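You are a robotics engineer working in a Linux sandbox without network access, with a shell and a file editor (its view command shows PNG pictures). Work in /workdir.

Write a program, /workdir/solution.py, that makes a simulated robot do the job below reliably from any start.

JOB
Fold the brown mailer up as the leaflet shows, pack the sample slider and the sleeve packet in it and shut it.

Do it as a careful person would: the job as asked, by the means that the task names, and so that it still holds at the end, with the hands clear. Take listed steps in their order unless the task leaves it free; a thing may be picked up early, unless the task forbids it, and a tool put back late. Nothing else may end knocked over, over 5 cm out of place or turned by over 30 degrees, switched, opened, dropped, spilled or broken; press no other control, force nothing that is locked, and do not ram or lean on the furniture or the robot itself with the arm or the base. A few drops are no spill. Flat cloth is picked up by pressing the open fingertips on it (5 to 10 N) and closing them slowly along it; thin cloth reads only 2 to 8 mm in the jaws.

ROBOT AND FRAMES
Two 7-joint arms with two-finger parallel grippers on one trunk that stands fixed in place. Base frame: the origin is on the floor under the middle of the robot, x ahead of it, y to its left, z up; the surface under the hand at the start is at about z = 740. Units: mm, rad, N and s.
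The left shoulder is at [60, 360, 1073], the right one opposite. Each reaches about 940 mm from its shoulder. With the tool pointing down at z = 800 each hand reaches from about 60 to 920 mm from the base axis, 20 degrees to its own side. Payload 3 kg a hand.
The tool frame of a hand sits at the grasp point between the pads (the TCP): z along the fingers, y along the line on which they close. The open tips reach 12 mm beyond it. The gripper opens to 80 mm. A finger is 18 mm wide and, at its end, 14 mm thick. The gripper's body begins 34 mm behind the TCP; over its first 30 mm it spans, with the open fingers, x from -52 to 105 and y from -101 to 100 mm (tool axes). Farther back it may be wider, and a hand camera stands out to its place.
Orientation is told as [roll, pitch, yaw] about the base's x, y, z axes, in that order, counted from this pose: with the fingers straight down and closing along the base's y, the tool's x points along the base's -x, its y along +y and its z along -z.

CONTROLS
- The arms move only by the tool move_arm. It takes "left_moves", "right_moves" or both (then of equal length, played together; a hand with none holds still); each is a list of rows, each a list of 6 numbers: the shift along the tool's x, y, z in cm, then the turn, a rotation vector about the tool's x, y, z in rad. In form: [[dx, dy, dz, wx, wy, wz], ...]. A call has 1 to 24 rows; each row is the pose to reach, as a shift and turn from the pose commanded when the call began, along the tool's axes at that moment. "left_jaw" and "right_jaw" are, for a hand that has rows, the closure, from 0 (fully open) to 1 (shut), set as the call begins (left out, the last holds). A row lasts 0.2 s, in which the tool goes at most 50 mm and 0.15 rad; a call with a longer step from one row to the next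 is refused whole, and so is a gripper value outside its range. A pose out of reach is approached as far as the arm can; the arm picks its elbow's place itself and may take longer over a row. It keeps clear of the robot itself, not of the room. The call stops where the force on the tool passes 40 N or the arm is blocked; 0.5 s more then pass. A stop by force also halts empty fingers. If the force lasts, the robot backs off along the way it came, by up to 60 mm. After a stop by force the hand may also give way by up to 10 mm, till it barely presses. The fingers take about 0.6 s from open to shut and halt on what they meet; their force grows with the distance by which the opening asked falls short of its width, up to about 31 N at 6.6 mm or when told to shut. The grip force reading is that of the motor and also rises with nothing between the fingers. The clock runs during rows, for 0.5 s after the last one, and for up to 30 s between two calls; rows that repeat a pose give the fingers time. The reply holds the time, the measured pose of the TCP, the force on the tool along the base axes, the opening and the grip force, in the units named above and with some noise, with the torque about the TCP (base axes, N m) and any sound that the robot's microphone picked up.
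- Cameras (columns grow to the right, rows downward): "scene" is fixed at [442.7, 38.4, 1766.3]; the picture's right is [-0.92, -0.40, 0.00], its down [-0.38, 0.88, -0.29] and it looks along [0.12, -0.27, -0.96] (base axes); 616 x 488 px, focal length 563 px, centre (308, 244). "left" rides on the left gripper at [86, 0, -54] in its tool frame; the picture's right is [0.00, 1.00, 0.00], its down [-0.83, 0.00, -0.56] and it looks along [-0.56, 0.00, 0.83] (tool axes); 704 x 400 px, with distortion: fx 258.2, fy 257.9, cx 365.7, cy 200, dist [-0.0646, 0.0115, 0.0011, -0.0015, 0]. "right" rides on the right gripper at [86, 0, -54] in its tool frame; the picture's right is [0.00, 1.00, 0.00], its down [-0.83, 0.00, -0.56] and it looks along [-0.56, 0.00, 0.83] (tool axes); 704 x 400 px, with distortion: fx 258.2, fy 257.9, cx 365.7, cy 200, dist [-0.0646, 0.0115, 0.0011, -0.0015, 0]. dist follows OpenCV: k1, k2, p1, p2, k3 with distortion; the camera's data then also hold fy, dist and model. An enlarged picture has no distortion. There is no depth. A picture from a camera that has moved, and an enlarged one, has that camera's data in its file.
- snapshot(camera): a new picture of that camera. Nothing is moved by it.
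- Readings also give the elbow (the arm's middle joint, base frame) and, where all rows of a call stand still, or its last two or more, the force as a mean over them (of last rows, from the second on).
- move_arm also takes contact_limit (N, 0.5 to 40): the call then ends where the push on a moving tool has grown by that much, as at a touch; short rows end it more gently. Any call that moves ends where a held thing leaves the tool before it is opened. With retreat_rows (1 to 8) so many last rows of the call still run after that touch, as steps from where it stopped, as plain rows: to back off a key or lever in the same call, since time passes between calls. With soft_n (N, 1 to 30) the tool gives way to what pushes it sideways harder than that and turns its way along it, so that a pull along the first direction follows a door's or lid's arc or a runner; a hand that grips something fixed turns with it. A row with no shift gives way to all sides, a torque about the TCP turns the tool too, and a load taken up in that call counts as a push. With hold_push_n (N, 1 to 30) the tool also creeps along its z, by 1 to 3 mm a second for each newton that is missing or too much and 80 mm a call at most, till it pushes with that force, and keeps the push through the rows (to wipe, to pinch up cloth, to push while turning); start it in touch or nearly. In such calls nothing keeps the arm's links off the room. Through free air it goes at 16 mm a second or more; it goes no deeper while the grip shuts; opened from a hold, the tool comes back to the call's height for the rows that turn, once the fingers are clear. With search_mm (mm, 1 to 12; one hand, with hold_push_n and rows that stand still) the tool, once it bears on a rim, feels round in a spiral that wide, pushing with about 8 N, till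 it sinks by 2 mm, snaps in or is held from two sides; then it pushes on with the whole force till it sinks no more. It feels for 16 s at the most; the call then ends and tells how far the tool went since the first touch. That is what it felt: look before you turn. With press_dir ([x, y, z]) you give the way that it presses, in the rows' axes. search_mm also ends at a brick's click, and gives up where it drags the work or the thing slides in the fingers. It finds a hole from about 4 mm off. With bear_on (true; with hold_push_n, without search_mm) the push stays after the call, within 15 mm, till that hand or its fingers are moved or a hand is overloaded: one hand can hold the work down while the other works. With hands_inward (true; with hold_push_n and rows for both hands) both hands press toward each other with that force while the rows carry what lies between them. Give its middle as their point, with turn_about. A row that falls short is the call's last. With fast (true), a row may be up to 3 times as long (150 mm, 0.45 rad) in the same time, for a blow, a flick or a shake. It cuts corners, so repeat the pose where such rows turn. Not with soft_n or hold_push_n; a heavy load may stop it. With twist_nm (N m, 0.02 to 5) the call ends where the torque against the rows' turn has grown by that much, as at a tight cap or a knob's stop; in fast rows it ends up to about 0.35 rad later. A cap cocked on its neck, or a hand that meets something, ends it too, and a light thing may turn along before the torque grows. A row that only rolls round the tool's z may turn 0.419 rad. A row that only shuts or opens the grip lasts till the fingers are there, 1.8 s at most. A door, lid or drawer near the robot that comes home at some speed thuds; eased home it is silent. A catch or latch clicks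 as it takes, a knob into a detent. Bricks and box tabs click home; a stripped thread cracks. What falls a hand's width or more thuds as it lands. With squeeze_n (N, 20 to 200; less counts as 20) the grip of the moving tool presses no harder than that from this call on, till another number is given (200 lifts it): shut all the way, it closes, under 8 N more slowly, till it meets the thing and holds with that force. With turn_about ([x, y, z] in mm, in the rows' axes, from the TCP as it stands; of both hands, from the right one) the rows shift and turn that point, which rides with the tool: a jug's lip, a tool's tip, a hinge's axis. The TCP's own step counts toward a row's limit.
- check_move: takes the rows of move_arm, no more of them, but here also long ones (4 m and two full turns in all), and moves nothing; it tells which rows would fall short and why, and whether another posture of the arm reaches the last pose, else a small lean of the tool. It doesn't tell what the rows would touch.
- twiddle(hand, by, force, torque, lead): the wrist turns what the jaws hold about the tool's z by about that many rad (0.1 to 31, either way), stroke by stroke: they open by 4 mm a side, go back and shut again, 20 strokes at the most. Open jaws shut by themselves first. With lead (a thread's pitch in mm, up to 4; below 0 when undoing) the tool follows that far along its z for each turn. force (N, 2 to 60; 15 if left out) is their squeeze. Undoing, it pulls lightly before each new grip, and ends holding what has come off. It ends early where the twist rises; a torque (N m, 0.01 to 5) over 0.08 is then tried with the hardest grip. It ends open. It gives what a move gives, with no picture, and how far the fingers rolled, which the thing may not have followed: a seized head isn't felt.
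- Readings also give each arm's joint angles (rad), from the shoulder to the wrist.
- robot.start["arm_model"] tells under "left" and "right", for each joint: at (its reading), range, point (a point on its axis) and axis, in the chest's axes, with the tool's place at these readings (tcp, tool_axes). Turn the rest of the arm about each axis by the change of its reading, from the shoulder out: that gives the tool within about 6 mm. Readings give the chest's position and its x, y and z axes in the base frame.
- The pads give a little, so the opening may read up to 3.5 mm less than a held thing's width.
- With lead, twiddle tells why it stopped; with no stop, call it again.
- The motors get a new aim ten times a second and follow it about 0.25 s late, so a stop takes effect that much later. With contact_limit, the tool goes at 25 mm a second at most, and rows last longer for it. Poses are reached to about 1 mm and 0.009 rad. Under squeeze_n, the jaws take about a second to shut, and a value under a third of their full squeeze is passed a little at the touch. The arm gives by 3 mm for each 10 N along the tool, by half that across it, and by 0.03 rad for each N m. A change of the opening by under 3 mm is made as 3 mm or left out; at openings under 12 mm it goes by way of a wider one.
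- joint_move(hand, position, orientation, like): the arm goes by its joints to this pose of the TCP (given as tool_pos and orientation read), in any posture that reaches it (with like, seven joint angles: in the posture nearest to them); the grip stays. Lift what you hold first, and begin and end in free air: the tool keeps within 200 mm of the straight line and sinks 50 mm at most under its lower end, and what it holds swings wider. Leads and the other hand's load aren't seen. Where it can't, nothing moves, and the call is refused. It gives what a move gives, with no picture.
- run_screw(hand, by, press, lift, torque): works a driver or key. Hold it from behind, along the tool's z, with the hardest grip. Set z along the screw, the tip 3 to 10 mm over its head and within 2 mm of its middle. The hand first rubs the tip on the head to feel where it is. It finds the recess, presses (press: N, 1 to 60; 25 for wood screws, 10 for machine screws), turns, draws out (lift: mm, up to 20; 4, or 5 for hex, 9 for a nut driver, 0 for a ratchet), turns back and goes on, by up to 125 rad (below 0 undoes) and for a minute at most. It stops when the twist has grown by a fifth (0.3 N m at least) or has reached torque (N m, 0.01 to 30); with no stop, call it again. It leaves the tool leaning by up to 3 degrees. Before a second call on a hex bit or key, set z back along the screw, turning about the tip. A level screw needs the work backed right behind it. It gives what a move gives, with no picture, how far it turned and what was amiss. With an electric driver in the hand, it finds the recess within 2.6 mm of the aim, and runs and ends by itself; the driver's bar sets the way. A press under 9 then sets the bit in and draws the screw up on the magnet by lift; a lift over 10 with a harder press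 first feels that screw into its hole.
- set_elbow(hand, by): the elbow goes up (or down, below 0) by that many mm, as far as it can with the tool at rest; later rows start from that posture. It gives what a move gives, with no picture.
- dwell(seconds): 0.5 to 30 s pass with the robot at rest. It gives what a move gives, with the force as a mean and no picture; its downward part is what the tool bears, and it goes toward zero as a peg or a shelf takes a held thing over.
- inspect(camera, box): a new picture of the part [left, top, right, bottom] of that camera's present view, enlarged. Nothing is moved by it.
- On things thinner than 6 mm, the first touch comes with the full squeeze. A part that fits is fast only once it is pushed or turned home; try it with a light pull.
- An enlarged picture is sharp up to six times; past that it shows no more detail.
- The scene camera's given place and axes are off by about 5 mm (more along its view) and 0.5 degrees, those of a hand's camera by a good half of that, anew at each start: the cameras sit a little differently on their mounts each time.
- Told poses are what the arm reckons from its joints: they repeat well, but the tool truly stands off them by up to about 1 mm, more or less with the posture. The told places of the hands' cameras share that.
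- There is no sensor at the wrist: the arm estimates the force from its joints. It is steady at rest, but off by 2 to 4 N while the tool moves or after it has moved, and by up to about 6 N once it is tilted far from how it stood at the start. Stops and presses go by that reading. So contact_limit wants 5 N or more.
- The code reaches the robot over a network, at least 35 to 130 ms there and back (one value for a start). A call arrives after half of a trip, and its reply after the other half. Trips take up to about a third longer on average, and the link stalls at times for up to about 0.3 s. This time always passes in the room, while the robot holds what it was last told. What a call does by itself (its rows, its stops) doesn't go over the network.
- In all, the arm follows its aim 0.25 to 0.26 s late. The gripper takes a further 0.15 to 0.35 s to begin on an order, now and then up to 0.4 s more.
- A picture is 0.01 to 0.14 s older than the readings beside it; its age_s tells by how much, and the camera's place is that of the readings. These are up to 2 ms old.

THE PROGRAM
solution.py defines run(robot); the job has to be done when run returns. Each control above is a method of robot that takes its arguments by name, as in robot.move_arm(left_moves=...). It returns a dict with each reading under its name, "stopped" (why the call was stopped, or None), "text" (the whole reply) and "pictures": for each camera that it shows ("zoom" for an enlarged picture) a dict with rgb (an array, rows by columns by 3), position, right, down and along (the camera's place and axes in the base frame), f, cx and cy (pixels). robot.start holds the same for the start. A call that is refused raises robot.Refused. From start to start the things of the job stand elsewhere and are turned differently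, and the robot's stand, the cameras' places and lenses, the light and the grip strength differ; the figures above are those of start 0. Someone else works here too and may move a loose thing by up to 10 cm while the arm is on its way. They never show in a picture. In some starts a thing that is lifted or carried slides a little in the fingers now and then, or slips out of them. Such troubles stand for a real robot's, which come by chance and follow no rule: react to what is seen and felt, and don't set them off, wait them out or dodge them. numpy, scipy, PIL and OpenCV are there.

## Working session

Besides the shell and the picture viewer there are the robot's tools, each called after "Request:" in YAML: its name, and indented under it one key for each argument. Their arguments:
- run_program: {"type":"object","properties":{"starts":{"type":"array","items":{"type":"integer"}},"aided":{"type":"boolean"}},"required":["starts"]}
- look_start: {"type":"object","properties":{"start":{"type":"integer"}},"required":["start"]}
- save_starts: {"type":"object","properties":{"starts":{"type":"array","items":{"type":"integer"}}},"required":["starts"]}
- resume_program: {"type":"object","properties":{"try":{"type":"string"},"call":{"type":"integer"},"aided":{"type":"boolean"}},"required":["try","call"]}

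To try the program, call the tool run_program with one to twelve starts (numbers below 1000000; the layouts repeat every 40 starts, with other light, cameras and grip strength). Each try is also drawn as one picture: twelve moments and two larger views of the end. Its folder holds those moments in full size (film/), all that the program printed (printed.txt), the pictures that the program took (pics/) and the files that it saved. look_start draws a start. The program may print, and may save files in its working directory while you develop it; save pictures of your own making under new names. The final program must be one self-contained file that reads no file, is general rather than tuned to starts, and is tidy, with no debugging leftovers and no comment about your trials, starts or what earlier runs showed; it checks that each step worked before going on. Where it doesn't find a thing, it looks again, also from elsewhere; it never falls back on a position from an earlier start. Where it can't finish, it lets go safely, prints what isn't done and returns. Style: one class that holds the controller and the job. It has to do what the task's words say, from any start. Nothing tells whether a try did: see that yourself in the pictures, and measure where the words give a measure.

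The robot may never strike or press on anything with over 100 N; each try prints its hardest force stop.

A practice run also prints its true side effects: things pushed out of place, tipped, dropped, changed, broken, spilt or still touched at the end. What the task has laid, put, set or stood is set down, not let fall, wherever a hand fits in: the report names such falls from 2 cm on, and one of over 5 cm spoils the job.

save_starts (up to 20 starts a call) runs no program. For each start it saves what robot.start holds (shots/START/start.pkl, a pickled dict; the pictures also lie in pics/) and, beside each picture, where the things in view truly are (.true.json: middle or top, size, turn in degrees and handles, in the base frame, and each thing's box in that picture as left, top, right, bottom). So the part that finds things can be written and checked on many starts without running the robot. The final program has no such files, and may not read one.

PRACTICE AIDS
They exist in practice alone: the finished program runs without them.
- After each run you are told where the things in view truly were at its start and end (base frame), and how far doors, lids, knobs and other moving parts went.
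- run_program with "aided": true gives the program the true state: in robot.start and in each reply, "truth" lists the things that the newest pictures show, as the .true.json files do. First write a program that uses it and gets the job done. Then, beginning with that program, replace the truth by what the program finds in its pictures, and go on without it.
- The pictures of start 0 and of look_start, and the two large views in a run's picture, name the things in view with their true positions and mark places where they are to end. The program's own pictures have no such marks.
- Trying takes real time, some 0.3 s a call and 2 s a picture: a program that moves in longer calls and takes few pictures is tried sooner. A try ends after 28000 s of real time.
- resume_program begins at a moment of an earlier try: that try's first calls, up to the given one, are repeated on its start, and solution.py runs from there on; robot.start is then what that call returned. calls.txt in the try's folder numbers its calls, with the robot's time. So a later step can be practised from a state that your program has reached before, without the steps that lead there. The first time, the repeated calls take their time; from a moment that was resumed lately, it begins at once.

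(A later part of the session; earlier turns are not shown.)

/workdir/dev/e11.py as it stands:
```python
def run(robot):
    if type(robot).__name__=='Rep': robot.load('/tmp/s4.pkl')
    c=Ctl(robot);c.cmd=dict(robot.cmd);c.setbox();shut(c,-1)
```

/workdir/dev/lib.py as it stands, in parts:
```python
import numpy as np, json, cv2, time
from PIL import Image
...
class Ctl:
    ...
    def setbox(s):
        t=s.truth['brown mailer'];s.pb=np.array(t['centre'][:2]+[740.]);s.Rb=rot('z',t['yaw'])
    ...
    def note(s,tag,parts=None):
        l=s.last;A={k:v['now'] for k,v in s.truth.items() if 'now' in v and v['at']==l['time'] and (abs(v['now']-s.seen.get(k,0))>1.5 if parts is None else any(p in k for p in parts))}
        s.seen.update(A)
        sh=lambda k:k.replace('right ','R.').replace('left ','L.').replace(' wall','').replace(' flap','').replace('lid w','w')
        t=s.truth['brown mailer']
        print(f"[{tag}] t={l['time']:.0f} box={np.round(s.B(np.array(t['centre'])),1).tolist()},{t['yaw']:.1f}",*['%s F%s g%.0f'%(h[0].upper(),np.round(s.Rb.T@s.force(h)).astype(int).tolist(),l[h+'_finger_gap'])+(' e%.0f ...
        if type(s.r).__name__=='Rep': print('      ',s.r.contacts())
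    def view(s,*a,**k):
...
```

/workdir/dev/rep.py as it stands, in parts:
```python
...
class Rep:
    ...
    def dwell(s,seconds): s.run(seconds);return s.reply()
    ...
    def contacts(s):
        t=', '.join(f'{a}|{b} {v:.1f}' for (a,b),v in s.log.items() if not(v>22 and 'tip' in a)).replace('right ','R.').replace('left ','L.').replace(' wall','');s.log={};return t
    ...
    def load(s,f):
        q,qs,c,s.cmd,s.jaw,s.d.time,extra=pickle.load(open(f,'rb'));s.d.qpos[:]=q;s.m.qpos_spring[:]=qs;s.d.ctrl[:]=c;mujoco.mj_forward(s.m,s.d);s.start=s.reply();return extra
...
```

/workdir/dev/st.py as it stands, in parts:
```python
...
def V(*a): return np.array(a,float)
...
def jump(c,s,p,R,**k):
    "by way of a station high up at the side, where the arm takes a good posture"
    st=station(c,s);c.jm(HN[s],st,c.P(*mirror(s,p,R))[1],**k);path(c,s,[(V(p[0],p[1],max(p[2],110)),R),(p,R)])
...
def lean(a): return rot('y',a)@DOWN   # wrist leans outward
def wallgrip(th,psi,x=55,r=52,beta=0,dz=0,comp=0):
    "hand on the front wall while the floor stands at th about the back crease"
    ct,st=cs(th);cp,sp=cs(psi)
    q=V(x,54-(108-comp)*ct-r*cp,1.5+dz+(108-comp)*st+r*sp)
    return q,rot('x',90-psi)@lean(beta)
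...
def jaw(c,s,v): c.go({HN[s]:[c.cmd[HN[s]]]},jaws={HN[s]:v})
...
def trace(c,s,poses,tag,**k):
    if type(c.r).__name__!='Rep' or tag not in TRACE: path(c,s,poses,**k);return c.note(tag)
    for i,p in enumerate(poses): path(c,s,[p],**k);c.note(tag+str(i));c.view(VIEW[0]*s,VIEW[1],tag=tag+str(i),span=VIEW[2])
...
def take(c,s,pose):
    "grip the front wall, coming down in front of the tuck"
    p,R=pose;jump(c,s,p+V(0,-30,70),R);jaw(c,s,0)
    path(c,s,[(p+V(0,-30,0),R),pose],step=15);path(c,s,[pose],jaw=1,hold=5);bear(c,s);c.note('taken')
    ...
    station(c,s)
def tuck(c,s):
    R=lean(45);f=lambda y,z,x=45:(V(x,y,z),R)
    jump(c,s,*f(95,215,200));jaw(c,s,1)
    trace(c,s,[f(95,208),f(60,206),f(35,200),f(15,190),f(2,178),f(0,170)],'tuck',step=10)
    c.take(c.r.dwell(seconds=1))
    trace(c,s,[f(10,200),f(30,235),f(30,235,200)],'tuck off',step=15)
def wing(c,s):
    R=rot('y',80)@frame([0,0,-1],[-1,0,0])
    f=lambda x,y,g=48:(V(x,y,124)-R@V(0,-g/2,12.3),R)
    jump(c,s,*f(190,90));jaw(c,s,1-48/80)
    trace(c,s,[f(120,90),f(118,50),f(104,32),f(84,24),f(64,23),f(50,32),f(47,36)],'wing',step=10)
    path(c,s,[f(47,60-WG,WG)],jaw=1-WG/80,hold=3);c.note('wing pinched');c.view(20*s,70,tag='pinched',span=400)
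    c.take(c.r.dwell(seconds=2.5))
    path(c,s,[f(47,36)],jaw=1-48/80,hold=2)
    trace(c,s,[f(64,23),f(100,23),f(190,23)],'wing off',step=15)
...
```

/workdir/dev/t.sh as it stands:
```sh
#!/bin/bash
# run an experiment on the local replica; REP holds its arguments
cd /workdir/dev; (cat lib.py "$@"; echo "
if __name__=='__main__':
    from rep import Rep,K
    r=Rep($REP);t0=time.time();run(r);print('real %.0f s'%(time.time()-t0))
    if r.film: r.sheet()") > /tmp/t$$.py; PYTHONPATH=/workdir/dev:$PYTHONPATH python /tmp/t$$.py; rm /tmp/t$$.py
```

```bash
cd /workdir; cat dev/rep.py; ls /tmp/*.pkl; cat runs/041_start6/printed.txt | tail -20; ls runs/041_start6 runs/041_start6/film; cat shots/6/pics/000_scene.true.json | head -c 3500
```

```text
"Rough local replica: card blank + two free hands, same calls as the robot (aided), for designing motions."
import numpy as np, mujoco, pickle, copy
from scipy.spatial.transform import Rotation as Rot
from scipy.spatial import ConvexHull
from PIL import Image, ImageDraw
R0=np.diag([-1.,1.,-1.])
def rect(x0,x1,y0,y1): return [(x0,y0),(x1,y0),(x1,y1),(x0,y1)]
P={} # name: parent, hinge point, axis, length, outline
P['floor']=(None,None,None,0,rect(-93.3,93.3,-54,54))
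P['front wall']=('floor',(0,-54),(-1,0,0),180,rect(-90,90,-116.3,-54))
P['back wall']=('floor',(0,54),(1,0,0),180,rect(-90,90,54,117))
P['lid']=('back wall',(0,117),(1,0,0),164,rect(-82,82,117,221.5))
P['tuck flap']=('lid',(0,221.5),(1,0,0),156,[(-78,221.5),(78,221.5),(78,260),(73,273),(60,278),(-60,278),(-73,273),(-78,260)])
for n,s in (('right',1),('left',-1)):
    m=lambda L,t=1:[(s*x,t*y) for x,y in L]
    ear=[(90,57.2),(139.6,57.2),(139.6,100),(115,113.5),(90,115)]
    P[n+' front ear']=('front wall',(s*90,0),(0,-s,0),58,m(ear,-1))
    P[n+' back ear']=('back wall',(s*90,0),(0,-s,0),58,m(ear))
    P[n+' outer wall']=('floor',(s*93.3,0),(0,-s,0),108,m(rect(93.3,156.3,-55.5,55.5)))
    P[n+' wall top']=(n+' outer wall',(s*156.3,0),(0,-s,0),103,m(rect(156.3,163.1,-51.3,51.3)))
    P[n+' inner wall']=(n+' wall top',(s*163.1,0),(0,-s,0),103,m(rect(163.1,224,-50.5,50.5)))
    P[n+' lid wing']=('lid',(s*82,0),(0,-s,0),96,m([(82,119),(100,124),(115,138),(136.5,163),(136.5,195),(120,208),(82,215)]))
def box(x0,x1,y0,y1,z0,z1): return [(x,y,z) for x in(x0,x1) for y in(y0,y1) for z in(z0,z1)]
def ring(r,z): return [(r*np.cos(a),r*np.sin(a),z) for a in np.linspace(0,6.283,12,endpoint=False)]
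HAND={'palm':box(-20,20,-98,98,-34,-35)+box(-27,27,-101,101,-55,-56)+box(-31,31,-101,101,-92,-100),
 'block':box(-52,-25,-15,15,-80,-43),'cam':box(79,105,-16,16,-80,-52),'mount':box(25,80,-12,12,-95,-75),
 'wrist':ring(45,-100)+ring(50,-150)+ring(50,-290)}
def finger(s): return {'tip':box(-8.5,8.5,0,s*12,-5.5,12),'shank':box(-9,9,s*1.5,s*13,-5.6,-5.5)+box(-10.5,10.5,s*1.5,s*24,-34,-24)}
K=0.15/61*57.3/180  # N m / rad / mm
class Refused(Exception): pass
class Rep:
    Refused=Refused
    def __init__(s,pos=(520,0),yaw=-90,mu=0.6,pad=1.0,card=0.5,k=K,items=(),edge=444):
        s.V={};A=[]
        def mesh(n,v):
            v=np.array(v,float)/1000;s.V[n]=v;A.append(f'<mesh name="{n}" vertex="{" ".join("%.5f"%x for x in v.ravel())}"/>')
        def shape(n):
            v=s.V[n];lo,hi=v.min(0),v.max(0)
            if len(v)==8 and np.all(np.isclose(v,lo)|np.isclose(v,hi)): return 'type="box" pos="%f %f %f" size="%f %f %f"'%(*(lo+hi)/2,*(hi-lo)/2)
            return f'type="mesh" mesh="{n}"'
        def body(n):
            par,h,ax,L,o=P[n];mesh(n,[(x,y,z) for x,y in o for z in(-1.5,1.5)])
            j='<freejoint name="floor"/>' if par is None else f'<joint name="{n}" pos="{h[0]/1e3} {h[1]/1e3} 0" axis="{ax[0]} {ax[1]} {ax[2]}" range="-12 178" stiffness="{k*L}" frictionloss="{k*L*0.138}" damping="{k*L*0.03}" armature="2e-5" solreffriction="0.004 1" solimpfriction="0.999 0.9999 0.001" solreflimit="0.004 1"/>'
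            at=f'pos="{pos[0]/1e3} {pos[1]/1e3} 0.7415" euler="0 0 {yaw}"' if par is None else ''
            return f'<body name="{n}" {at}>{j}<geom name="{n}" {shape(n)} density="150" friction="{card} 0 0"/>'+''.join(body(c) for c in P if P[c][0]==n)+'</body>'
        W=body('floor');E=AC=''
        for h in('left','right'):
            g=''
            for n,v in HAND.items(): mesh(h+' '+n,v);g+=f'<geom name="{h} {n}" type="mesh" mesh="{h} {n}" friction="0.5 0 0" mass="0"/>'
            for f,sg in(('a',1),('b',-1)):
                g+=f'<body gravcomp="1"><joint name="{h}{f}" type="slide" axis="0 {sg} 0" range="0 0.04" damping="60" armature="0.5"/>'
                for n,v in finger(sg).items(): mesh(f'{h} {n}{f}',v);g+=f'<geom name="{h} {n}{f}" {shape(f"{h} {n}{f}")} friction="{pad if n=="tip" else 0.6} 0 0" mass="0.02"/>'
                g+='</body>'
            W+=f'<body name="{h}" gravcomp="1"><inertial pos="0 0 0" mass="2" diaginertia="0.02 0.02 0.02"/>'+''.join(f'<joint name="{h}{i}" type="slide" axis="{a}" stiffness="2800" damping="200"/>' for i,a in enumerate(('1 0 0','0 1 0','0 0 1')))+f'<joint name="{h}r" type="ball" stiffness="33" damping="2"/>{g}</body>'
            E+=f'<joint joint1="{h}a" joint2="{h}b" solref="0.004 1"/>';AC+=f'<position name="{h}" joint="{h}a" kp="18800" forcerange="-62 62"/>'
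        for n,size,p,yw in items:
            mesh(n,box(*[v for a in size for v in(-a/2,a/2)]));W+=f'<body name="{n}" pos="{p[0]/1e3} {p[1]/1e3} {.74+size[2]/2e3}" euler="0 0 {yw}"><freejoint/><geom name="{n}" type="mesh" mesh="{n}" mass="0.04" friction="0.5 0 0"/></body>'
        s.items=[i[0] for i in items]
        s.xml=f'<mujoco><option timestep="0.002" integrator="implicitfast" cone="elliptic" impratio="10" noslip_iterations="3"><flag multiccd="enable"/></option><default><geom solref="0.006 1" solimp="0.995 0.9995 0.001"/></default><asset>{"".join(A)}</asset><worldbody><geom name="table" type="box" size=".5 .7 .02" pos="{edge/1e3+.5} 0 0.72" friction="{mu} 0 0"/>{W}</worldbody><equality>{E}</equality><actuator>{AC}</actuator></mujoco>'
        s.m=mujoco.MjModel.from_xml_string(s.xml);s.d=mujoco.MjData(s.m)
        s.names=[n for n in P if n!='floor'];s.qa=np.array([s.m.joint(n).qposadr[0] for n in s.names])
        s.cmd={};s.jaw={};s.log={};s.film=[];s.verbose=True;s.latched={}
        for h,y in(('left',500),('right',-500)):
            s.aim(h,np.array([400,y,1100.]),R0);a=s.m.joint(h+'0').qposadr[0];s.d.qpos[a:a+7]=s.m.qpos_spring[a:a+7]
            s.d.qpos[a+7:a+9]=0.04;s.jaw[h]=0.04;s.d.actuator(h).ctrl=0.04
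        s.run(0.1);s.start=s.reply()
    def aim(s,h,p,R):
        a=s.m.joint(h+'0').qposadr[0];s.m.qpos_spring[a:a+3]=p/1e3;q=Rot.from_matrix(R).as_quat();s.m.qpos_spring[a+3:a+7]=[q[3],*q[:3]];s.cmd[h]=(p,R)
    def run(s,T):
        m,d=s.m,s.d;f=np.zeros(6)
        for i in range(int(round(T/0.02))):
            for h in s.jaw: c=d.actuator(h).ctrl;c[0]+=np.clip(s.jaw[h]-c[0],-.0014,.0014)
            mujoco.mj_step(m,d,10)
            q=np.degrees(d.qpos[s.qa]);q0=np.degrees(m.qpos_spring[s.qa])
            for lo,hi,r in((np.minimum(0.555*(q-23.4),q-23.4),q+31,1),(np.minimum(0.63*(q-20.5),q-20.5),q+27,0.02/3)):
                q0=q0+r*(np.clip(q0,lo,hi)-q0)
            for h in s.jaw:
                ix=[s.names.index(h+' '+n) for n in('outer wall','wall top','inner wall')]
                if q[ix[0]]>85 and q[ix[1]]>70 and q[ix[1]]+q[ix[2]]>177:
                    q0[ix]=(90,81,99)
                    for i_ in ix: j=m.joint(s.names[i_]);j.stiffness=8;m.dof_damping[j.dofadr]=.05
            m.qpos_spring[s.qa]=np.radians(q0)
            if i%3==0:
                F={}
                for k in range(d.ncon):
                    a,b=m.geom(d.contact.geom1[k]).name,m.geom(d.contact.geom2[k]).name
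                    if 'table' in(a,b) and (a in P or b in P) or a[:-1]==b[:-1]: continue
                    mujoco.mj_contactForce(m,d,k,f);key=(a,b) if b in P or b=='table' else (b,a);F[key]=F.get(key,0)+f[0]
                for key,v in F.items():
                    if v>0.15: s.log[key]=max(s.log.get(key,0),v)
    def pose(s,h): b=s.d.body(h);return b.xpos*1e3,b.xmat.reshape(3,3).copy()
    def reply(s):
        r={'time':s.d.time,'stopped':None,'text':'','pictures':{}}
        for h in s.jaw:
            p,R=s.pose(h);r[h+'_tool_pos']=p.tolist();r[h+'_orientation']=Rot.from_matrix(R@R0).as_euler('xyz').tolist()
            r[h+'_wrist_force']=(2.8*(p-s.cmd[h][0])).tolist();r[h+'_finger_gap']=s.d.joint(h+'a').qpos[0]*2e3
        def th(n,b):
            M=s.d.body(b).xmat.reshape(3,3);return dict(name=n,centre=(s.d.body(b).xpos*1e3).tolist(),yaw=np.degrees(np.arctan2(M[1,0],M[0,0])))
        r['truth']=[th('brown mailer','floor')]+[th(n,n) for n in s.items]+[dict(name='brown mailer '+n,now=round(float(a),1)) for n,a in zip(s.names,np.degrees(s.d.qpos[s.qa]))]
        return r
    def slide(s,goal,T):
        a={h:s.cmd[h] for h in goal};n=max(1,int(round(T/0.04)))
        w={h:Rot.from_matrix(a[h][1].T@goal[h][1]).as_rotvec() for h in goal}
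        for i in range(1,n+1):
            for h in goal: s.aim(h,a[h][0]+(goal[h][0]-a[h][0])*i/n,a[h][1]@Rot.from_rotvec(w[h]*i/n).as_matrix())
            s.run(0.04)
    def move_arm(s,**k):
        hs=[h for h in s.jaw if h+'_moves' in k];b=dict(s.cmd)
        for h in hs:
            if h+'_jaw' in k: s.jaw[h]=0.04*(1-k[h+'_jaw'])-(0.004 if k[h+'_jaw']>=1 else 0)
        for i in range(len(k[hs[0]+'_moves'])):
            s.slide({h:(b[h][0]+b[h][1]@np.array(k[h+'_moves'][i][:3])*10,b[h][1]@Rot.from_rotvec(k[h+'_moves'][i][3:]).as_matrix()) for h in hs},0.2)
        s.run(0.5);return s.reply()
    def joint_move(s,hand,position,orientation,**k):
        s.slide({hand:(np.array(position),Rot.from_euler('xyz',orientation).as_matrix()@R0)},1.);s.run(.3);return s.reply()
    def dwell(s,seconds): s.run(seconds);return s.reply()
    def snapshot(s,camera): return s.reply()
    def contacts(s):
        t=', '.join(f'{a}|{b} {v:.1f}' for (a,b),v in s.log.items() if not(v>22 and 'tip' in a)).replace('right ','R.').replace('left ','L.').replace(' wall','');s.log={};return t
    def save(s,f,extra=None): pickle.dump((s.d.qpos.copy(),s.m.qpos_spring.copy(),s.d.ctrl.copy(),s.cmd,s.jaw,s.d.time,extra),open(f,'wb'))
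    def load(s,f):
        q,qs,c,s.cmd,s.jaw,s.d.time,extra=pickle.load(open(f,'rb'));s.d.qpos[:]=q;s.m.qpos_spring[:]=qs;s.d.ctrl[:]=c;mujoco.mj_forward(s.m,s.d);s.start=s.reply();return extra
    def view(s,az,el,span=520,size=400,tag='',c=None):
        az,el=np.radians(az),np.radians(el);f=-np.array([-np.cos(el)*np.cos(az),np.cos(el)*np.sin(az),np.sin(el)])
        r=np.cross(f,[0,0,1.]);r/=np.linalg.norm(r);u=np.cross(r,f)
        c=np.r_[s.d.body('floor').xpos[:2],.83] if c is None else np.array(c)/1e3
        img=np.full((size,size,3),235,np.uint8);zb=np.full((size,size),1e9);Y,X=np.mgrid[:size,:size]
        for n,v in s.V.items():
            b=s.d.body(s.m.geom(n).bodyid[0]);w=v@b.xmat.reshape(3,3).T+b.xpos-c
            q=np.stack([size/2+w@r*1e3*size/span,size/2-w@u*1e3*size/span,w@f],1);H=ConvexHull(w)
            col=np.array((200,150,90) if n in P else (60,200,60) if n in s.items else (90,120,220) if n[0]=='l' else (220,100,100),float)
            if 'ear' in n or 'wing' in n or 'tuck' in n: col=np.array([225,200,90.])
            if 'tip' in n: col*=.5
            for t,e in zip(H.simplices,H.equations):
                if e[:3]@f>-1e-4: continue
                a,b_,c_=q[t];lo=np.maximum(np.floor(q[t].min(0)[:2]).astype(int),0);hi=np.minimum(np.ceil(q[t].max(0)[:2]).astype(int)+1,size)
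                if (hi<=lo).any(): continue
                sl=(slice(lo[1],hi[1]),slice(lo[0],hi[0]));x,y=X[sl]-a[0],Y[sl]-a[1];e1,e2=b_-a,c_-a;D=e1[0]*e2[1]-e1[1]*e2[0]
                if abs(D)<1e-6: continue
                l1=(x*e2[1]-y*e2[0])/D;l2=(y*e1[0]-x*e1[1])/D;z=a[2]+l1*e1[2]+l2*e2[2]
                k=(l1>=0)&(l2>=0)&(l1+l2<=1)&(z<zb[sl]);zb[sl][k]=z[k];img[sl][k]=col*(.62+.38*(e[:3]@(-.55*f+.7*u+.45*r)))
        ed=(np.abs(np.diff(zb,axis=0,append=zb[-1:]))>.006)|(np.abs(np.diff(zb,axis=1,append=zb[:,-1:]))>.006);img[ed]//=2
        im=Image.fromarray(img);ImageDraw.Draw(im).text((3,3),tag,fill=(0,0,0));s.film.append(im)
    def sheet(s,f='/tmp/rep.png',cols=4):
        n=len(s.film);z=s.film[0].size[0];o=Image.new('RGB',(z*min(cols,n),z*((n+cols-1)//cols)),'white')
        for i,im in enumerate(s.film): o.paste(im,(i%cols*z,i//cols*z))
        o.save(f);s.film=[]
/tmp/s1.pkl
/tmp/s2.pkl
/tmp/s3.pkl
/tmp/s4.pkl
[start] t=287 box=[0.0, 0.0, 1.0],-90.0 L F[0, 3, 10] g3 e245 R F[2, 0, 3] g9 e-185 R.inner=111 R.outer=90 R.wall top=69 front=89 back=84
    [89.9 -1.6 37.3] 9.0 34.9
[loose] t=289 box=[0.0, 0.0, 2.0],-90.0 L F[-1, 2, 11] g3 e245 R F[1, 1, -2] g9 e-185 R.inner=111 R.outer=90 R.wall top=69 front=89 back=84
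    [90.  -1.8 37.3] 9.2 4.3
[down2] t=290 box=[0.0, 0.0, 1.0],-90.0 L F[-1, 2, 11] g3 e245 R F[3, -2, 5] g10 e-183 R.inner=103 R.outer=90 R.wall top=77 front=89 back=83
    [89.6 -1.3 35.2] 9.5 4.9
[down4] t=291 box=[0.0, 0.0, 1.0],-90.0 L F[0, 2, 10] g3 e245 R F[1, -1, 5] g10 e-183 R.inner=102 R.outer=90 R.wall top=78 front=89 back=83
    [89.9 -1.1 33.6] 9.5 5.2
[down6] t=292 box=[0.0, 0.0, 1.0],-90.0 L F[0, 2, 10] g3 e245 R F[3, 0, 7] g10 e-182 R.inner=101 R.outer=90 R.wall top=80 front=89 back=83
    [90.  -1.  32.9] 9.5 5.5
  NOTE ['heard: click, click']
[down8] t=294 box=[0.0, 0.0, 1.0],-90.0 L F[0, 3, 10] g3 e245 R F[4, 0, 12] g10 e-182 R.inner=100 R.outer=90 R.wall top=80 front=89 back=86
    [90.  -0.9 32.8] 9.5 5.4
[down10] t=294 box=[0.0, 0.0, 1.0],-90.0 L F[0, 3, 10] g3 e245 R F[5, -3, 18] g10 e-182 R.inner=100 R.outer=90 R.wall top=80 front=89 back=88
    [89.9 -0.9 32.7] 9.5 5.6
[open] t=297 box=[0.0, 0.0, 2.0],-90.0 L F[-1, 2, 10] g3 e245 R F[-1, -2, -1] g24 e-182 R.inner=99 R.outer=90 R.wall top=80 front=89 back=88
    [90.  -1.1 33. ] 24.5 0.1
[up] t=299 box=[0.0, 0.0, 2.0],-90.0 L F[-1, 1, 11] g3 e244 R F[0, 0, -2] g24 e-197 R.inner=99 R.outer=90 R.wall top=80 front=89 back=88
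    [89.1 -2.  55.4] 24.5 0.0
runs/041_start6:
a.png
calls.txt
film
film.png
log.txt
pics
printed.txt
solution.py

runs/041_start6/film:
00_112s.png
01_128s.png
02_136s.png
03_155s.png
04_163s.png
05_184s.png
06_196s.png
07_223s.png
08_238s.png
09_267s.png
10_282s.png
11_299s.png
{"time_s": 0.0, "things": [{"name": "brown mailer", "centre": [496.0, 14.0, 741.0], "size": [186.0, 108.0, 3.0], "yaw": 90.0, "tilt": 0, "foot_top_z": [740.0, 743.0], "box": [319, 226, 432, 310]}, {"name": "sample slider", "centre": [631.0, 370.0, 749.0], "size": [90.0, 44.0, 18.0], "yaw": -123.0, "tilt": 0, "foot_top_z": [740.0, 758.0]}, {"name": "brown mailer inside", "top": [492.0, 14.0, 743.0], "size": [142.0, 81.0], "yaw": 90.0}, {"name": "sleeve packet", "centre": [674.0, -159.0, 749.0], "size": [70.0, 44.0, 19.0], "yaw": -146.0, "tilt": 0, "foot_top_z": [740.0, 759.0], "box": [412, 132, 443, 164]}, {"name": "brown mailer left front ear", "centre": [580.0, -100.0, 741.0], "handles": [[576.0, -118.0, 741.0]], "moves": "turns", "axis": [-1.0, 0.0, 0.0], "pivot": [582.0, -76.0, 741.0], "now": -0.0, "shut_open": [90.0, 0.0], "box": [402, 194, 436, 225]}, {"name": "brown mailer left wall top", "centre": [496.0, -146.0, 741.0], "moves": "turns", "axis": [-1.0, 0.0, 0.0], "pivot": [496.0, -142.0, 741.0], "now": 0.0, "shut_open": [90.0, 0.0], "box": [446, 218, 467, 271]}, {"name": "brown mailer left inner wall", "centre": [496.0, -180.0, 741.0], "handles": [[496.0, -203.0, 741.0]], "moves": "turns", "axis": [-1.0, 0.0, 0.0], "pivot": [496.0, -149.0, 741.0], "now": 0.0, "shut_open": [90.0, 0.0], "box": [450, 210, 498, 270]}, {"name": "brown mailer left outer wall", "centre": [496.0, -111.0, 741.0], "moves": "turns", "axis": [-1.0, 0.0, 0.0], "pivot": [496.0, -79.0, 741.0], "now": -0.0, "shut_open":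 [90.0, 0.0], "box": [414, 216, 465, 282]}, {"name": "brown mailer front wall", "centre": [581.0, 14.0, 741.0], "moves": "turns", "axis": [0.0, -1.0, 0.0], "pivot": [550.0, 14.0, 741.0], "now": 0.0, "shut_open": [90.0, 0.0], "box": [310, 196, 412, 253]}, {"name": "brown mailer left back ear", "centre": [412.0, -100.0, 741.0], "handles": [[416.0, -118.0, 741.0]], "moves": "turns", "axis": [-1.0, 0.0, 0.0], "pivot": [410.0, -76.0, 741.0], "now": 0.0, "shut_open": [90.0, 0.0], "box": [431, 277, 463, 314]}, {"name": "brown mailer right inner wall", "centre": [496.0, 208.0, 741.0], "handles": [[496.0, 231.0, 741.0]], "moves": "turns", "axis": [1.0, 0.0, 0.0], "pivot": [496.0, 177.0, 741.0], "now": 0.0, "shut_open": [90.0, 0.0]}, {"name": "brown mailer right wall top", "centre": [496.0, 174.0, 741.0], "moves": "turns", "axis": [1.0, 0.0, 0.0], "pivot": [496.0, 170.0, 741.0], "now": 0.0, "shut_open": [90.0, 0.0]}, {"name": "brown mailer right front ear", "centre": [580.0, 128.0, 741.0], "handles": [[576.0, 146.0, 741.0]], "moves": "turns", "axis": [1.0, 0.0, 0.0], "pivot": [582.0, 104.0, 741.0], "now": -0.0, "shut_open": [90.0, 0.0], "box": [289, 222, 319, 252]}, {"name": "brown mailer right outer wall", "centre": [496.0, 139.0, 741.0], "moves": "turns", "axis": [1.0, 0.0, 0.0], "pivot": [496.0, 107.0, 741.0], "now": -0.0, "shut_open": [90.0, 0.0], "box": [329, 299, 335, 312]}, {"name": "brown mailer back wall", "centre": [410.0, 14.0, 741.0], "moves": "turns", "axis": [0.0, 1.0, 0.0], "pivot": [442.0, 14.0, 741.0], "now": -0.0, "shut_open": [90.0, 0.0], "box": [336, 282, 441, 343]}, {"name": "brown mailer right back ear", "centre": [412.0, 128.0, 741.0], "handles": [[416.0, 146.0, 741.0]], "moves": "turns", "axis": [1.0, 0.0, 0.0], "pivot": [410.0, 104.0, 741.0], "now": -0.0,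 "shut_open": [90.0, 0.0], "box": [320, 311, 346, 344]}]}
```

View /workdir/start0/pics/000_scene.png

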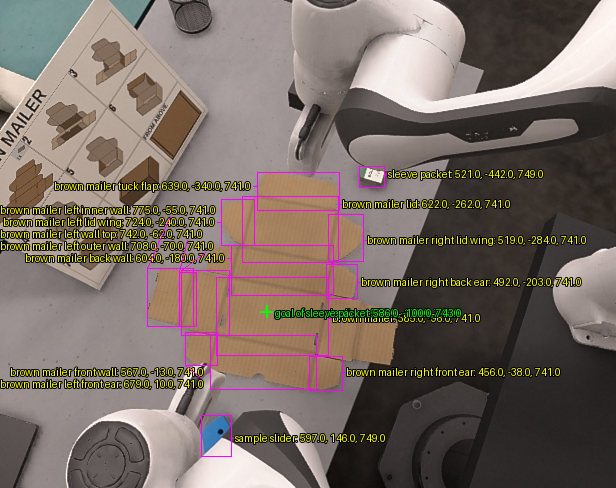

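```bash
cd /workdir/dev; cat > e12.py <<'E'
def run(robot):
    if type(robot).__name__=='Rep': robot.load('/tmp/s3.pkl')
    c=Ctl(robot);c.cmd=dict(robot.cmd);c.setbox();take(c,1,wallgrip(0,90,66,50,15));tuck(c,-1)
E
export REP="k=K*1.1,mu=0.45,pad=0.8"; TRACE="tuck" VIEW="(75,15,450)" ./t.sh st.py e12.py
```

```text
[taken] t=272 box=[0.8, 0.5, 1.5],-88.8 L F[0, 0, 0] g24 R F[0, 0, 9] g3 front=90 back=83 lid=-3 R.front ear=90 R.back ear=90 R.outer=89 R.wall top=75 R.inner=99 R.wing=-7 L.front ear=90 L.back ear=90 L.outer=89 L.wall top=74 L.inner=99
       R.outer|R.front ear 0.5, R.wall top|R.front ear 12.0, L.outer|L.front ear 0.4, L.wall top|L.front ear 12.5, R.wall top|R.back ear 2.9, L.wall top|L.back ear 1.7, R.outer|R.back ear 0.4, L.outer|L.back ear 0.3
[tuck0] t=281 box=[13.0, 14.1, 9.4],-100.1 L F[-9, 1, 5] g-0 R F[11, 5, 16] g6 lid=-10 tuck=62
       R.outer|R.back ear 0.3, R.wall top|R.back ear 3.2, L.wall top|L.back ear 1.9, R.outer|R.front ear 0.4, L.tipb|tuck flap 20.6
[tuck1] t=282 box=[13.2, 14.3, 12.7],-100.4 L F[-9, 1, 5] g-0 R F[14, 4, 20] g6 lid=4 tuck=69
       R.outer|R.front ear 0.3, L.tipb|tuck flap 11.1, R.wall top|R.back ear 3.0, L.wall top|L.back ear 1.7
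[tuck2] t=283 box=[10.9, 11.3, 16.6],-98.4 L F[-11, 3, 5] g-0 R F[17, 1, 24] g5 lid=13 tuck=78
       R.outer|R.front ear 0.3, L.tipb|tuck flap 12.2, R.wall top|R.back ear 3.0, L.wall top|L.back ear 1.7, R.palm|R.lid wing 3.3, R.palm|lid 1.8
[tuck3] t=284 box=[5.7, 3.9, 20.5],-93.5 L F[-17, 9, 15] g-0 R F[20, -8, 25] g4 lid=16 tuck=93
       R.outer|R.front ear 0.3, R.palm|lid 7.6, L.tipb|tuck flap 13.9, R.palm|R.lid wing 4.7, R.wall top|R.back ear 3.3, L.wall top|L.back ear 2.1, L.tipa|tuck flap 13.3, R.palm|tuck flap 5.9
[tuck4] t=285 box=[3.6, 1.3, 19.4],-91.6 L F[-31, 18, 40] g-0 R F[15, -15, 20] g4 front=86 lid=19 tuck=90
       R.outer|R.front ear 0.3, R.palm|lid 13.6, R.palm|tuck flap 19.8, R.palm|R.lid wing 7.8, R.wall top|R.back ear 4.0, L.wall top|L.back ear 2.8, L.inner|L.back ear 0.6
[tuck5] t=286 box=[3.7, 0.8, 17.9],-91.1 L F[-39, 16, 54] g-0 R F[13, -15, 17] g4 
       R.palm|lid 7.9, R.palm|tuck flap 29.5, R.palm|R.lid wing 4.2, R.wall top|R.back ear 4.1, L.wall top|L.back ear 3.4, L.inner|L.back ear 0.8, R.outer|R.front ear 0.3, R.inner|R.back ear 0.6
[tuck off] t=291 box=[-0.4, -1.1, 7.6],-89.0 L F[0, 0, 0] g-0 R F[-3, -3, 8] g3 front=90 lid=-1 tuck=45
       R.outer|R.front ear 0.3, R.palm|lid 4.3, R.palm|tuck flap 29.3, R.palm|R.lid wing 1.9, R.wall top|R.back ear 5.3, R.inner|R.back ear 0.7, L.wall top|L.back ear 4.6, L.inner|L.back ear 0.8, L.palm|tuck flap 1.4, L.shanka|tuck flap 0.5
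real 4 s
```

View /tmp/rep.png

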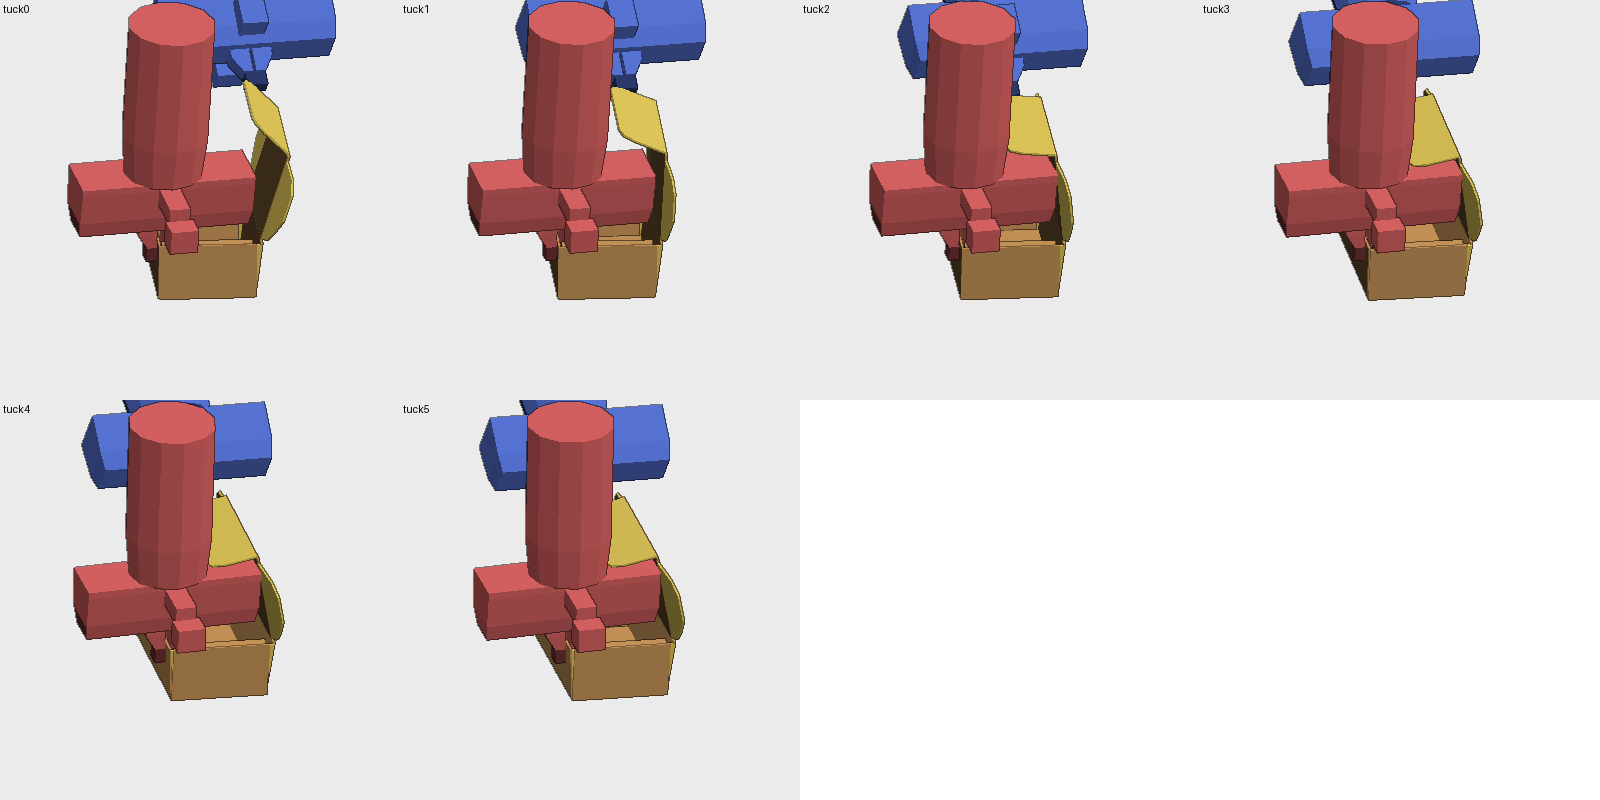

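```bash
cd /workdir/dev; python - <<'E'
s=open('st.py').read()
a=s.index('def tuck(c,s):');b=s.index('def wing(c,s):')
s=s[:a]+'''def tuck(c,s):
    R=lean(45);f=lambda y,z,x=25:(V(x,y,z),R)
    jump(c,s,*f(135,212,200));jaw(c,s,1)
    trace(c,s,[f(130,212),f(90,214),f(65,214),f(40,211),f(22,202),f(14,190),f(12,182)],'tuck',step=10)
    c.take(c.r.dwell(seconds=6))
    trace(c,s,[f(15,205),f(30,240),f(30,240,200)],'tuck off',step=15)
'''+s[b:]
open('st.py','w').write(s)
E
export REP="k=K*1.1,mu=0.45,pad=0.8"; TRACE="tuck" VIEW="(75,15,450)" ./t.sh st.py e12.py | sed 's/, *[LR].\(wall top\|outer\|inner\)|[LR].[a-z]* ear [0-9.]*//g'
```

```text
[taken] t=272 box=[0.8, 0.5, 1.5],-88.8 L F[0, 0, 0] g24 R F[0, 0, 9] g3 front=90 back=83 lid=-3 R.front ear=90 R.back ear=90 R.outer=89 R.wall top=75 R.inner=99 R.wing=-7 L.front ear=90 L.back ear=90 L.outer=89 L.wall top=74 L.inner=99
       R.outer|R.front ear 0.5
[tuck0] t=281 box=[0.8, 0.5, 1.5],-88.8 L F[0, 0, 0] g-0 R F[0, 0, 9] g3 
       R.outer|R.back ear 0.3
[tuck1] t=283 box=[0.8, 0.5, 1.5],-88.8 L F[0, 0, 0] g-0 R F[0, 0, 9] g3 lid=6
       R.outer|R.front ear 0.2, L.shankb|tuck flap 0.2
[tuck2] t=284 box=[0.8, 0.5, 1.5],-88.8 L F[0, 0, 0] g-0 R F[0, 0, 9] g3 lid=15
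       R.outer|R.front ear 0.2, L.shankb|tuck flap 0.3
[tuck3] t=285 box=[0.5, 0.0, 1.9],-88.5 L F[-1, 3, 0] g-0 R F[0, -1, 9] g3 tuck=22
       L.shankb|tuck flap 1.0, R.palm|lid 3.2, L.tipb|tuck flap 2.1
[tuck4] t=286 box=[0.4, -0.1, 1.5],-88.3 L F[0, 3, 1] g-0 R F[0, -2, 9] g3 lid=17 tuck=50
       R.palm|lid 5.1, L.tipb|tuck flap 3.1
[tuck5] t=287 box=[0.4, -0.1, 1.5],-88.3 L F[0, 3, 2] g-0 R F[0, -2, 9] g3 tuck=69
       R.palm|lid 4.9, L.tipb|tuck flap 2.9
[tuck6] t=288 box=[0.4, -0.1, 1.5],-88.3 L F[0, 2, 3] g-0 R F[0, -2, 9] g3 tuck=80
       R.palm|lid 4.5, L.tipb|tuck flap 3.1, L.tipa|tuck flap 0.3
[tuck off] t=297 box=[0.3, 0.0, 1.5],-88.3 L F[0, 0, 0] g-0 R F[0, 0, 9] g3 lid=8 tuck=45
       R.palm|lid 4.0, L.tipa|tuck flap 0.9, L.tipb|tuck flap 2.7
real 5 s
```

```bash
cd /workdir/dev; python - <<'E'
s=open('lib.py').read()
s=s.replace("print('      ',s.r.contacts())","print('      ',re.sub(r'[LR].(wall top|outer|inner)\\|[LR].[a-z]* ear [0-9.]*(, )?','',s.r.contacts()))").replace("import numpy as np, json, cv2, time","import numpy as np, json, cv2, time, re")
open('lib.py','w').write(s)
E
export REP="k=K*1.1,mu=0.45,pad=0.8"; ./t.sh st.py e10.py;  TRACE="shut down up" VIEW="(90,10,350)" ./t.sh st.py e11.py
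```

```text
[taken] t=272 box=[0.8, 0.5, 1.5],-88.8 L F[0, 0, 0] g24 R F[0, 0, 9] g3 front=90 back=83 lid=-3 R.front ear=90 R.back ear=90 R.outer=89 R.wall top=75 R.inner=99 R.wing=-7 L.front ear=90 L.back ear=90 L.outer=89 L.wall top=74 L.inner=99
       
[tuck] t=285 box=[0.4, -0.1, 1.5],-88.4 L F[0, 2, 3] g-0 R F[0, -2, 9] g3 lid=17 tuck=80
       L.shankb|tuck flap 0.9, R.palm|lid 5.3, L.tipb|tuck flap 3.5, L.tipa|tuck flap 0.5
[tuck off] t=295 box=[0.4, 0.0, 1.5],-88.4 L F[0, 0, 0] g-0 R F[0, 0, 9] g3 lid=8 tuck=45
       R.palm|lid 4.1, L.tipa|tuck flap 1.1, L.tipb|tuck flap 3.0, 
[wing] t=305 box=[1.1, 1.5, 2.0],-89.2 L F[-3, 0, 1] g48 R F[0, 1, 9] g3 lid=3 L.wing=137
       L.shanka|L.lid wing 0.5, L.tipa|L.lid wing 4.3, R.palm|lid 2.3, 
[wing pinched] t=307 box=[1.1, 1.3, 1.5],-89.1 L F[-2, 1, 2] g18 R F[0, 1, 9] g3 back=85 lid=6 L.wing=157
       L.tipa|L.lid wing 3.9, L.tipb|lid 5.6, 
[wing off] t=313 box=[1.0, 1.1, 1.5],-88.9 L F[0, 0, 0] g48 R F[0, 1, 9] g3 back=83 lid=2 L.wing=90
       L.tipb|lid 4.4, L.tipa|L.lid wing 3.4, 
[taken] t=330 box=[3.3, 1.1, 1.5],-87.9 L F[0, 2, 10] g3 R F[0, 0, 0] g80 
       
[wing] t=340 box=[-1.7, 1.0, 1.5],-84.1 L F[-3, -2, 10] g3 R F[3, -1, 2] g48 lid=4 R.wing=134
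       R.tipb|R.lid wing 18.1, L.palm|lid 1.8
[wing pinched] t=341 box=[-1.6, 1.0, 1.5],-84.2 L F[-3, -2, 10] g3 R F[3, 1, 2] g18 back=88 R.wing=157
       R.tipb|R.lid wing 3.9, R.tipa|lid 6.0, 
[wing off] t=347 box=[1.5, 0.1, 1.5],-86.7 L F[-2, -1, 9] g3 R F[0, 0, 0] g48 back=83 lid=2 R.wing=90
       R.tipa|lid 4.6, R.tipb|R.lid wing 3.7, 
[swung] t=353 box=[0.0, 0.0, 1.5],-177.5 L F[0, 0, 3] g3 R F[0, 0, 0] g48 
       
real 11 s
[shut0] t=372 box=[0.1, -8.2, 1.5],-178.0 L F[0, 0, 1] g60 R F[0, 0, 0] g80 front=82 back=83 lid=6 tuck=51 R.front ear=90 R.back ear=90 R.outer=89 R.wall top=73 R.inner=99 R.wing=90 L.front ear=90 L.back ear=90 L.outer=89 L.wall top=73 L.inner=99 L.wing=90
       R.tipa|back 0.8, R.tipb|back 0.8, L.tipa|tuck flap 3.1, L.tipb|tuck flap 3.4, R.block|lid 7.6, 
[shut1] t=373 box=[0.1, -8.2, 1.5],-178.0 L F[0, 0, 2] g60 R F[0, 0, 0] g80 lid=14 tuck=49
       L.tipa|tuck flap 1.3, L.tipb|tuck flap 1.6, 
[shut2] t=374 box=[0.1, -8.2, 1.5],-178.0 L F[0, -1, 3] g60 R F[0, 0, 0] g80 lid=22 tuck=58
       L.tipa|tuck flap 1.4, L.tipb|tuck flap 1.5, 
[shut3] t=375 box=[0.1, -8.1, 2.8],-178.0 L F[0, -1, 3] g60 R F[0, 0, 0] g80 lid=34 tuck=62
       L.tipa|tuck flap 1.6, L.tipb|tuck flap 1.6, 
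[shut4] t=376 box=[0.2, -7.8, 6.3],-178.0 L F[0, -7, 9] g60 R F[0, 7, -1] g80 lid=50
       L.tipa|tuck flap 5.0, L.tipb|tuck flap 4.9, R.tipa|back 3.6, R.tipb|back 3.3
[shut5] t=377 box=[0.2, -7.6, 7.5],-178.0 L F[0, -11, 9] g60 R F[0, 11, -2] g80 lid=64 tuck=73
       R.tipa|back 5.9, R.tipb|back 5.6, L.tipa|tuck flap 7.1, L.tipb|tuck flap 6.8, L.inner|L.lid wing 0.5, R.inner|R.lid wing 0.5
[shut6] t=378 box=[0.2, -7.7, 7.3],-178.0 L F[0, -13, 9] g60 R F[0, 11, -2] g80 lid=76 R.wing=92 L.wing=93
       R.tipa|back 6.4, R.tipb|back 6.1, L.tipa|tuck flap 8.2, L.tipb|tuck flap 7.9, L.inner|L.lid wing 0.6, R.inner|R.lid wing 0.5, front|tuck flap 1.1, 
[shut7] t=379 box=[0.1, -3.9, 3.6],-178.0 L F[0, -16, 8] g60 R F[0, 12, 0] g80 lid=82 tuck=62
       front|tuck flap 2.7, R.tipa|back 6.3, R.tipb|back 6.1, L.tipa|tuck flap 10.2, L.tipb|tuck flap 10.0, R.inner|R.lid wing 0.6, L.inner|L.lid wing 0.6, 
[shut8] t=380 box=[0.1, -1.3, 1.5],-178.0 L F[0, -13, 8] g60 R F[0, 13, 1] g80 lid=91 tuck=34 R.inner=101 L.inner=101
       front|tuck flap 6.5, R.tipa|back 14.5, R.tipb|back 14.4, L.tipa|tuck flap 12.0, L.tipb|tuck flap 11.9, R.inner|R.lid wing 0.6, L.inner|L.lid wing 0.6, 
[down0] t=381 box=[0.1, -1.5, 4.4],-178.0 L F[0, 0, 7] g60 R F[0, 0, 0] g80 back=87 tuck=24
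       front|tuck flap 4.8, R.tipa|back 6.3, R.tipb|back 6.3, L.tipa|tuck flap 5.6, L.tipb|tuck flap 5.5, R.inner|R.lid wing 0.6, L.inner|L.lid wing 0.6, 
[down1] t=383 box=[0.1, -1.9, 6.9],-178.0 L F[0, -7, 40] g60 R F[0, 0, 0] g80 back=83 lid=98 tuck=-6 L.inner=102
       front|tuck flap 122.8, R.inner|R.lid wing 0.8, L.inner|L.lid wing 0.8, 
[down2] t=384 box=[0.1, -2.5, 10.3],-178.0 L F[0, -24, 81] g60 R F[0, 0, 0] g80 front=77 back=79 lid=104 tuck=-12 R.wall top=54 R.inner=105 R.wing=112 L.wall top=54 L.inner=105 L.wing=112
       front|tuck flap 141.0, L.inner|L.lid wing 13.6, L.tipa|front 16.5, L.tipb|front 16.5, R.inner|R.lid wing 19.7, 
[down3] t=385 box=[0.1, -2.6, 11.3],-178.0 L F[0, -27, 104] g60 R F[0, 0, 0] g80 
       front|tuck flap 104.8, R.inner|R.lid wing 9.2, L.inner|L.lid wing 8.5, 
[down4] t=385 box=[0.2, -2.7, 12.0],-178.1 L F[0, -29, 117] g60 R F[0, 0, 0] g80 
       front|tuck flap 117.5, R.inner|R.lid wing 9.8, L.inner|L.lid wing 9.4, 
[up0] t=394 box=[0.3, -2.8, 13.8],-178.4 L F[-1, -19, 90] g60 R F[0, 0, 0] g80 tuck=-14 R.wall top=50 R.inner=111 R.wing=110 L.wall top=51 L.inner=110 L.wing=110
       front|tuck flap 118.7, R.inner|R.lid wing 12.9, L.inner|L.lid wing 13.4, 
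[up1] t=396 box=[0.4, -1.5, 8.2],-178.1 L F[0, 0, 0] g60 R F[0, 0, 0] g80 lid=89 tuck=10 R.wall top=51 R.inner=102 R.wing=112 L.inner=102 L.wing=112
       front|tuck flap 78.9, R.inner|R.lid wing 9.6, L.inner|L.lid wing 9.5, R.tipb|back 0.8
[end] t=404 box=[0.4, -1.5, 8.2],-178.1 L F[0, 0, 0] g60 R F[0, 0, 0] g80 lid=89 tuck=10 R.wing=112 L.wing=112
       R.tipb|back 0.3, L.tipa|tuck flap 0.2, L.tipb|tuck flap 0.3, R.inner|R.lid wing 1.6, L.inner|L.lid wing 1.4, 
real 10 s
```

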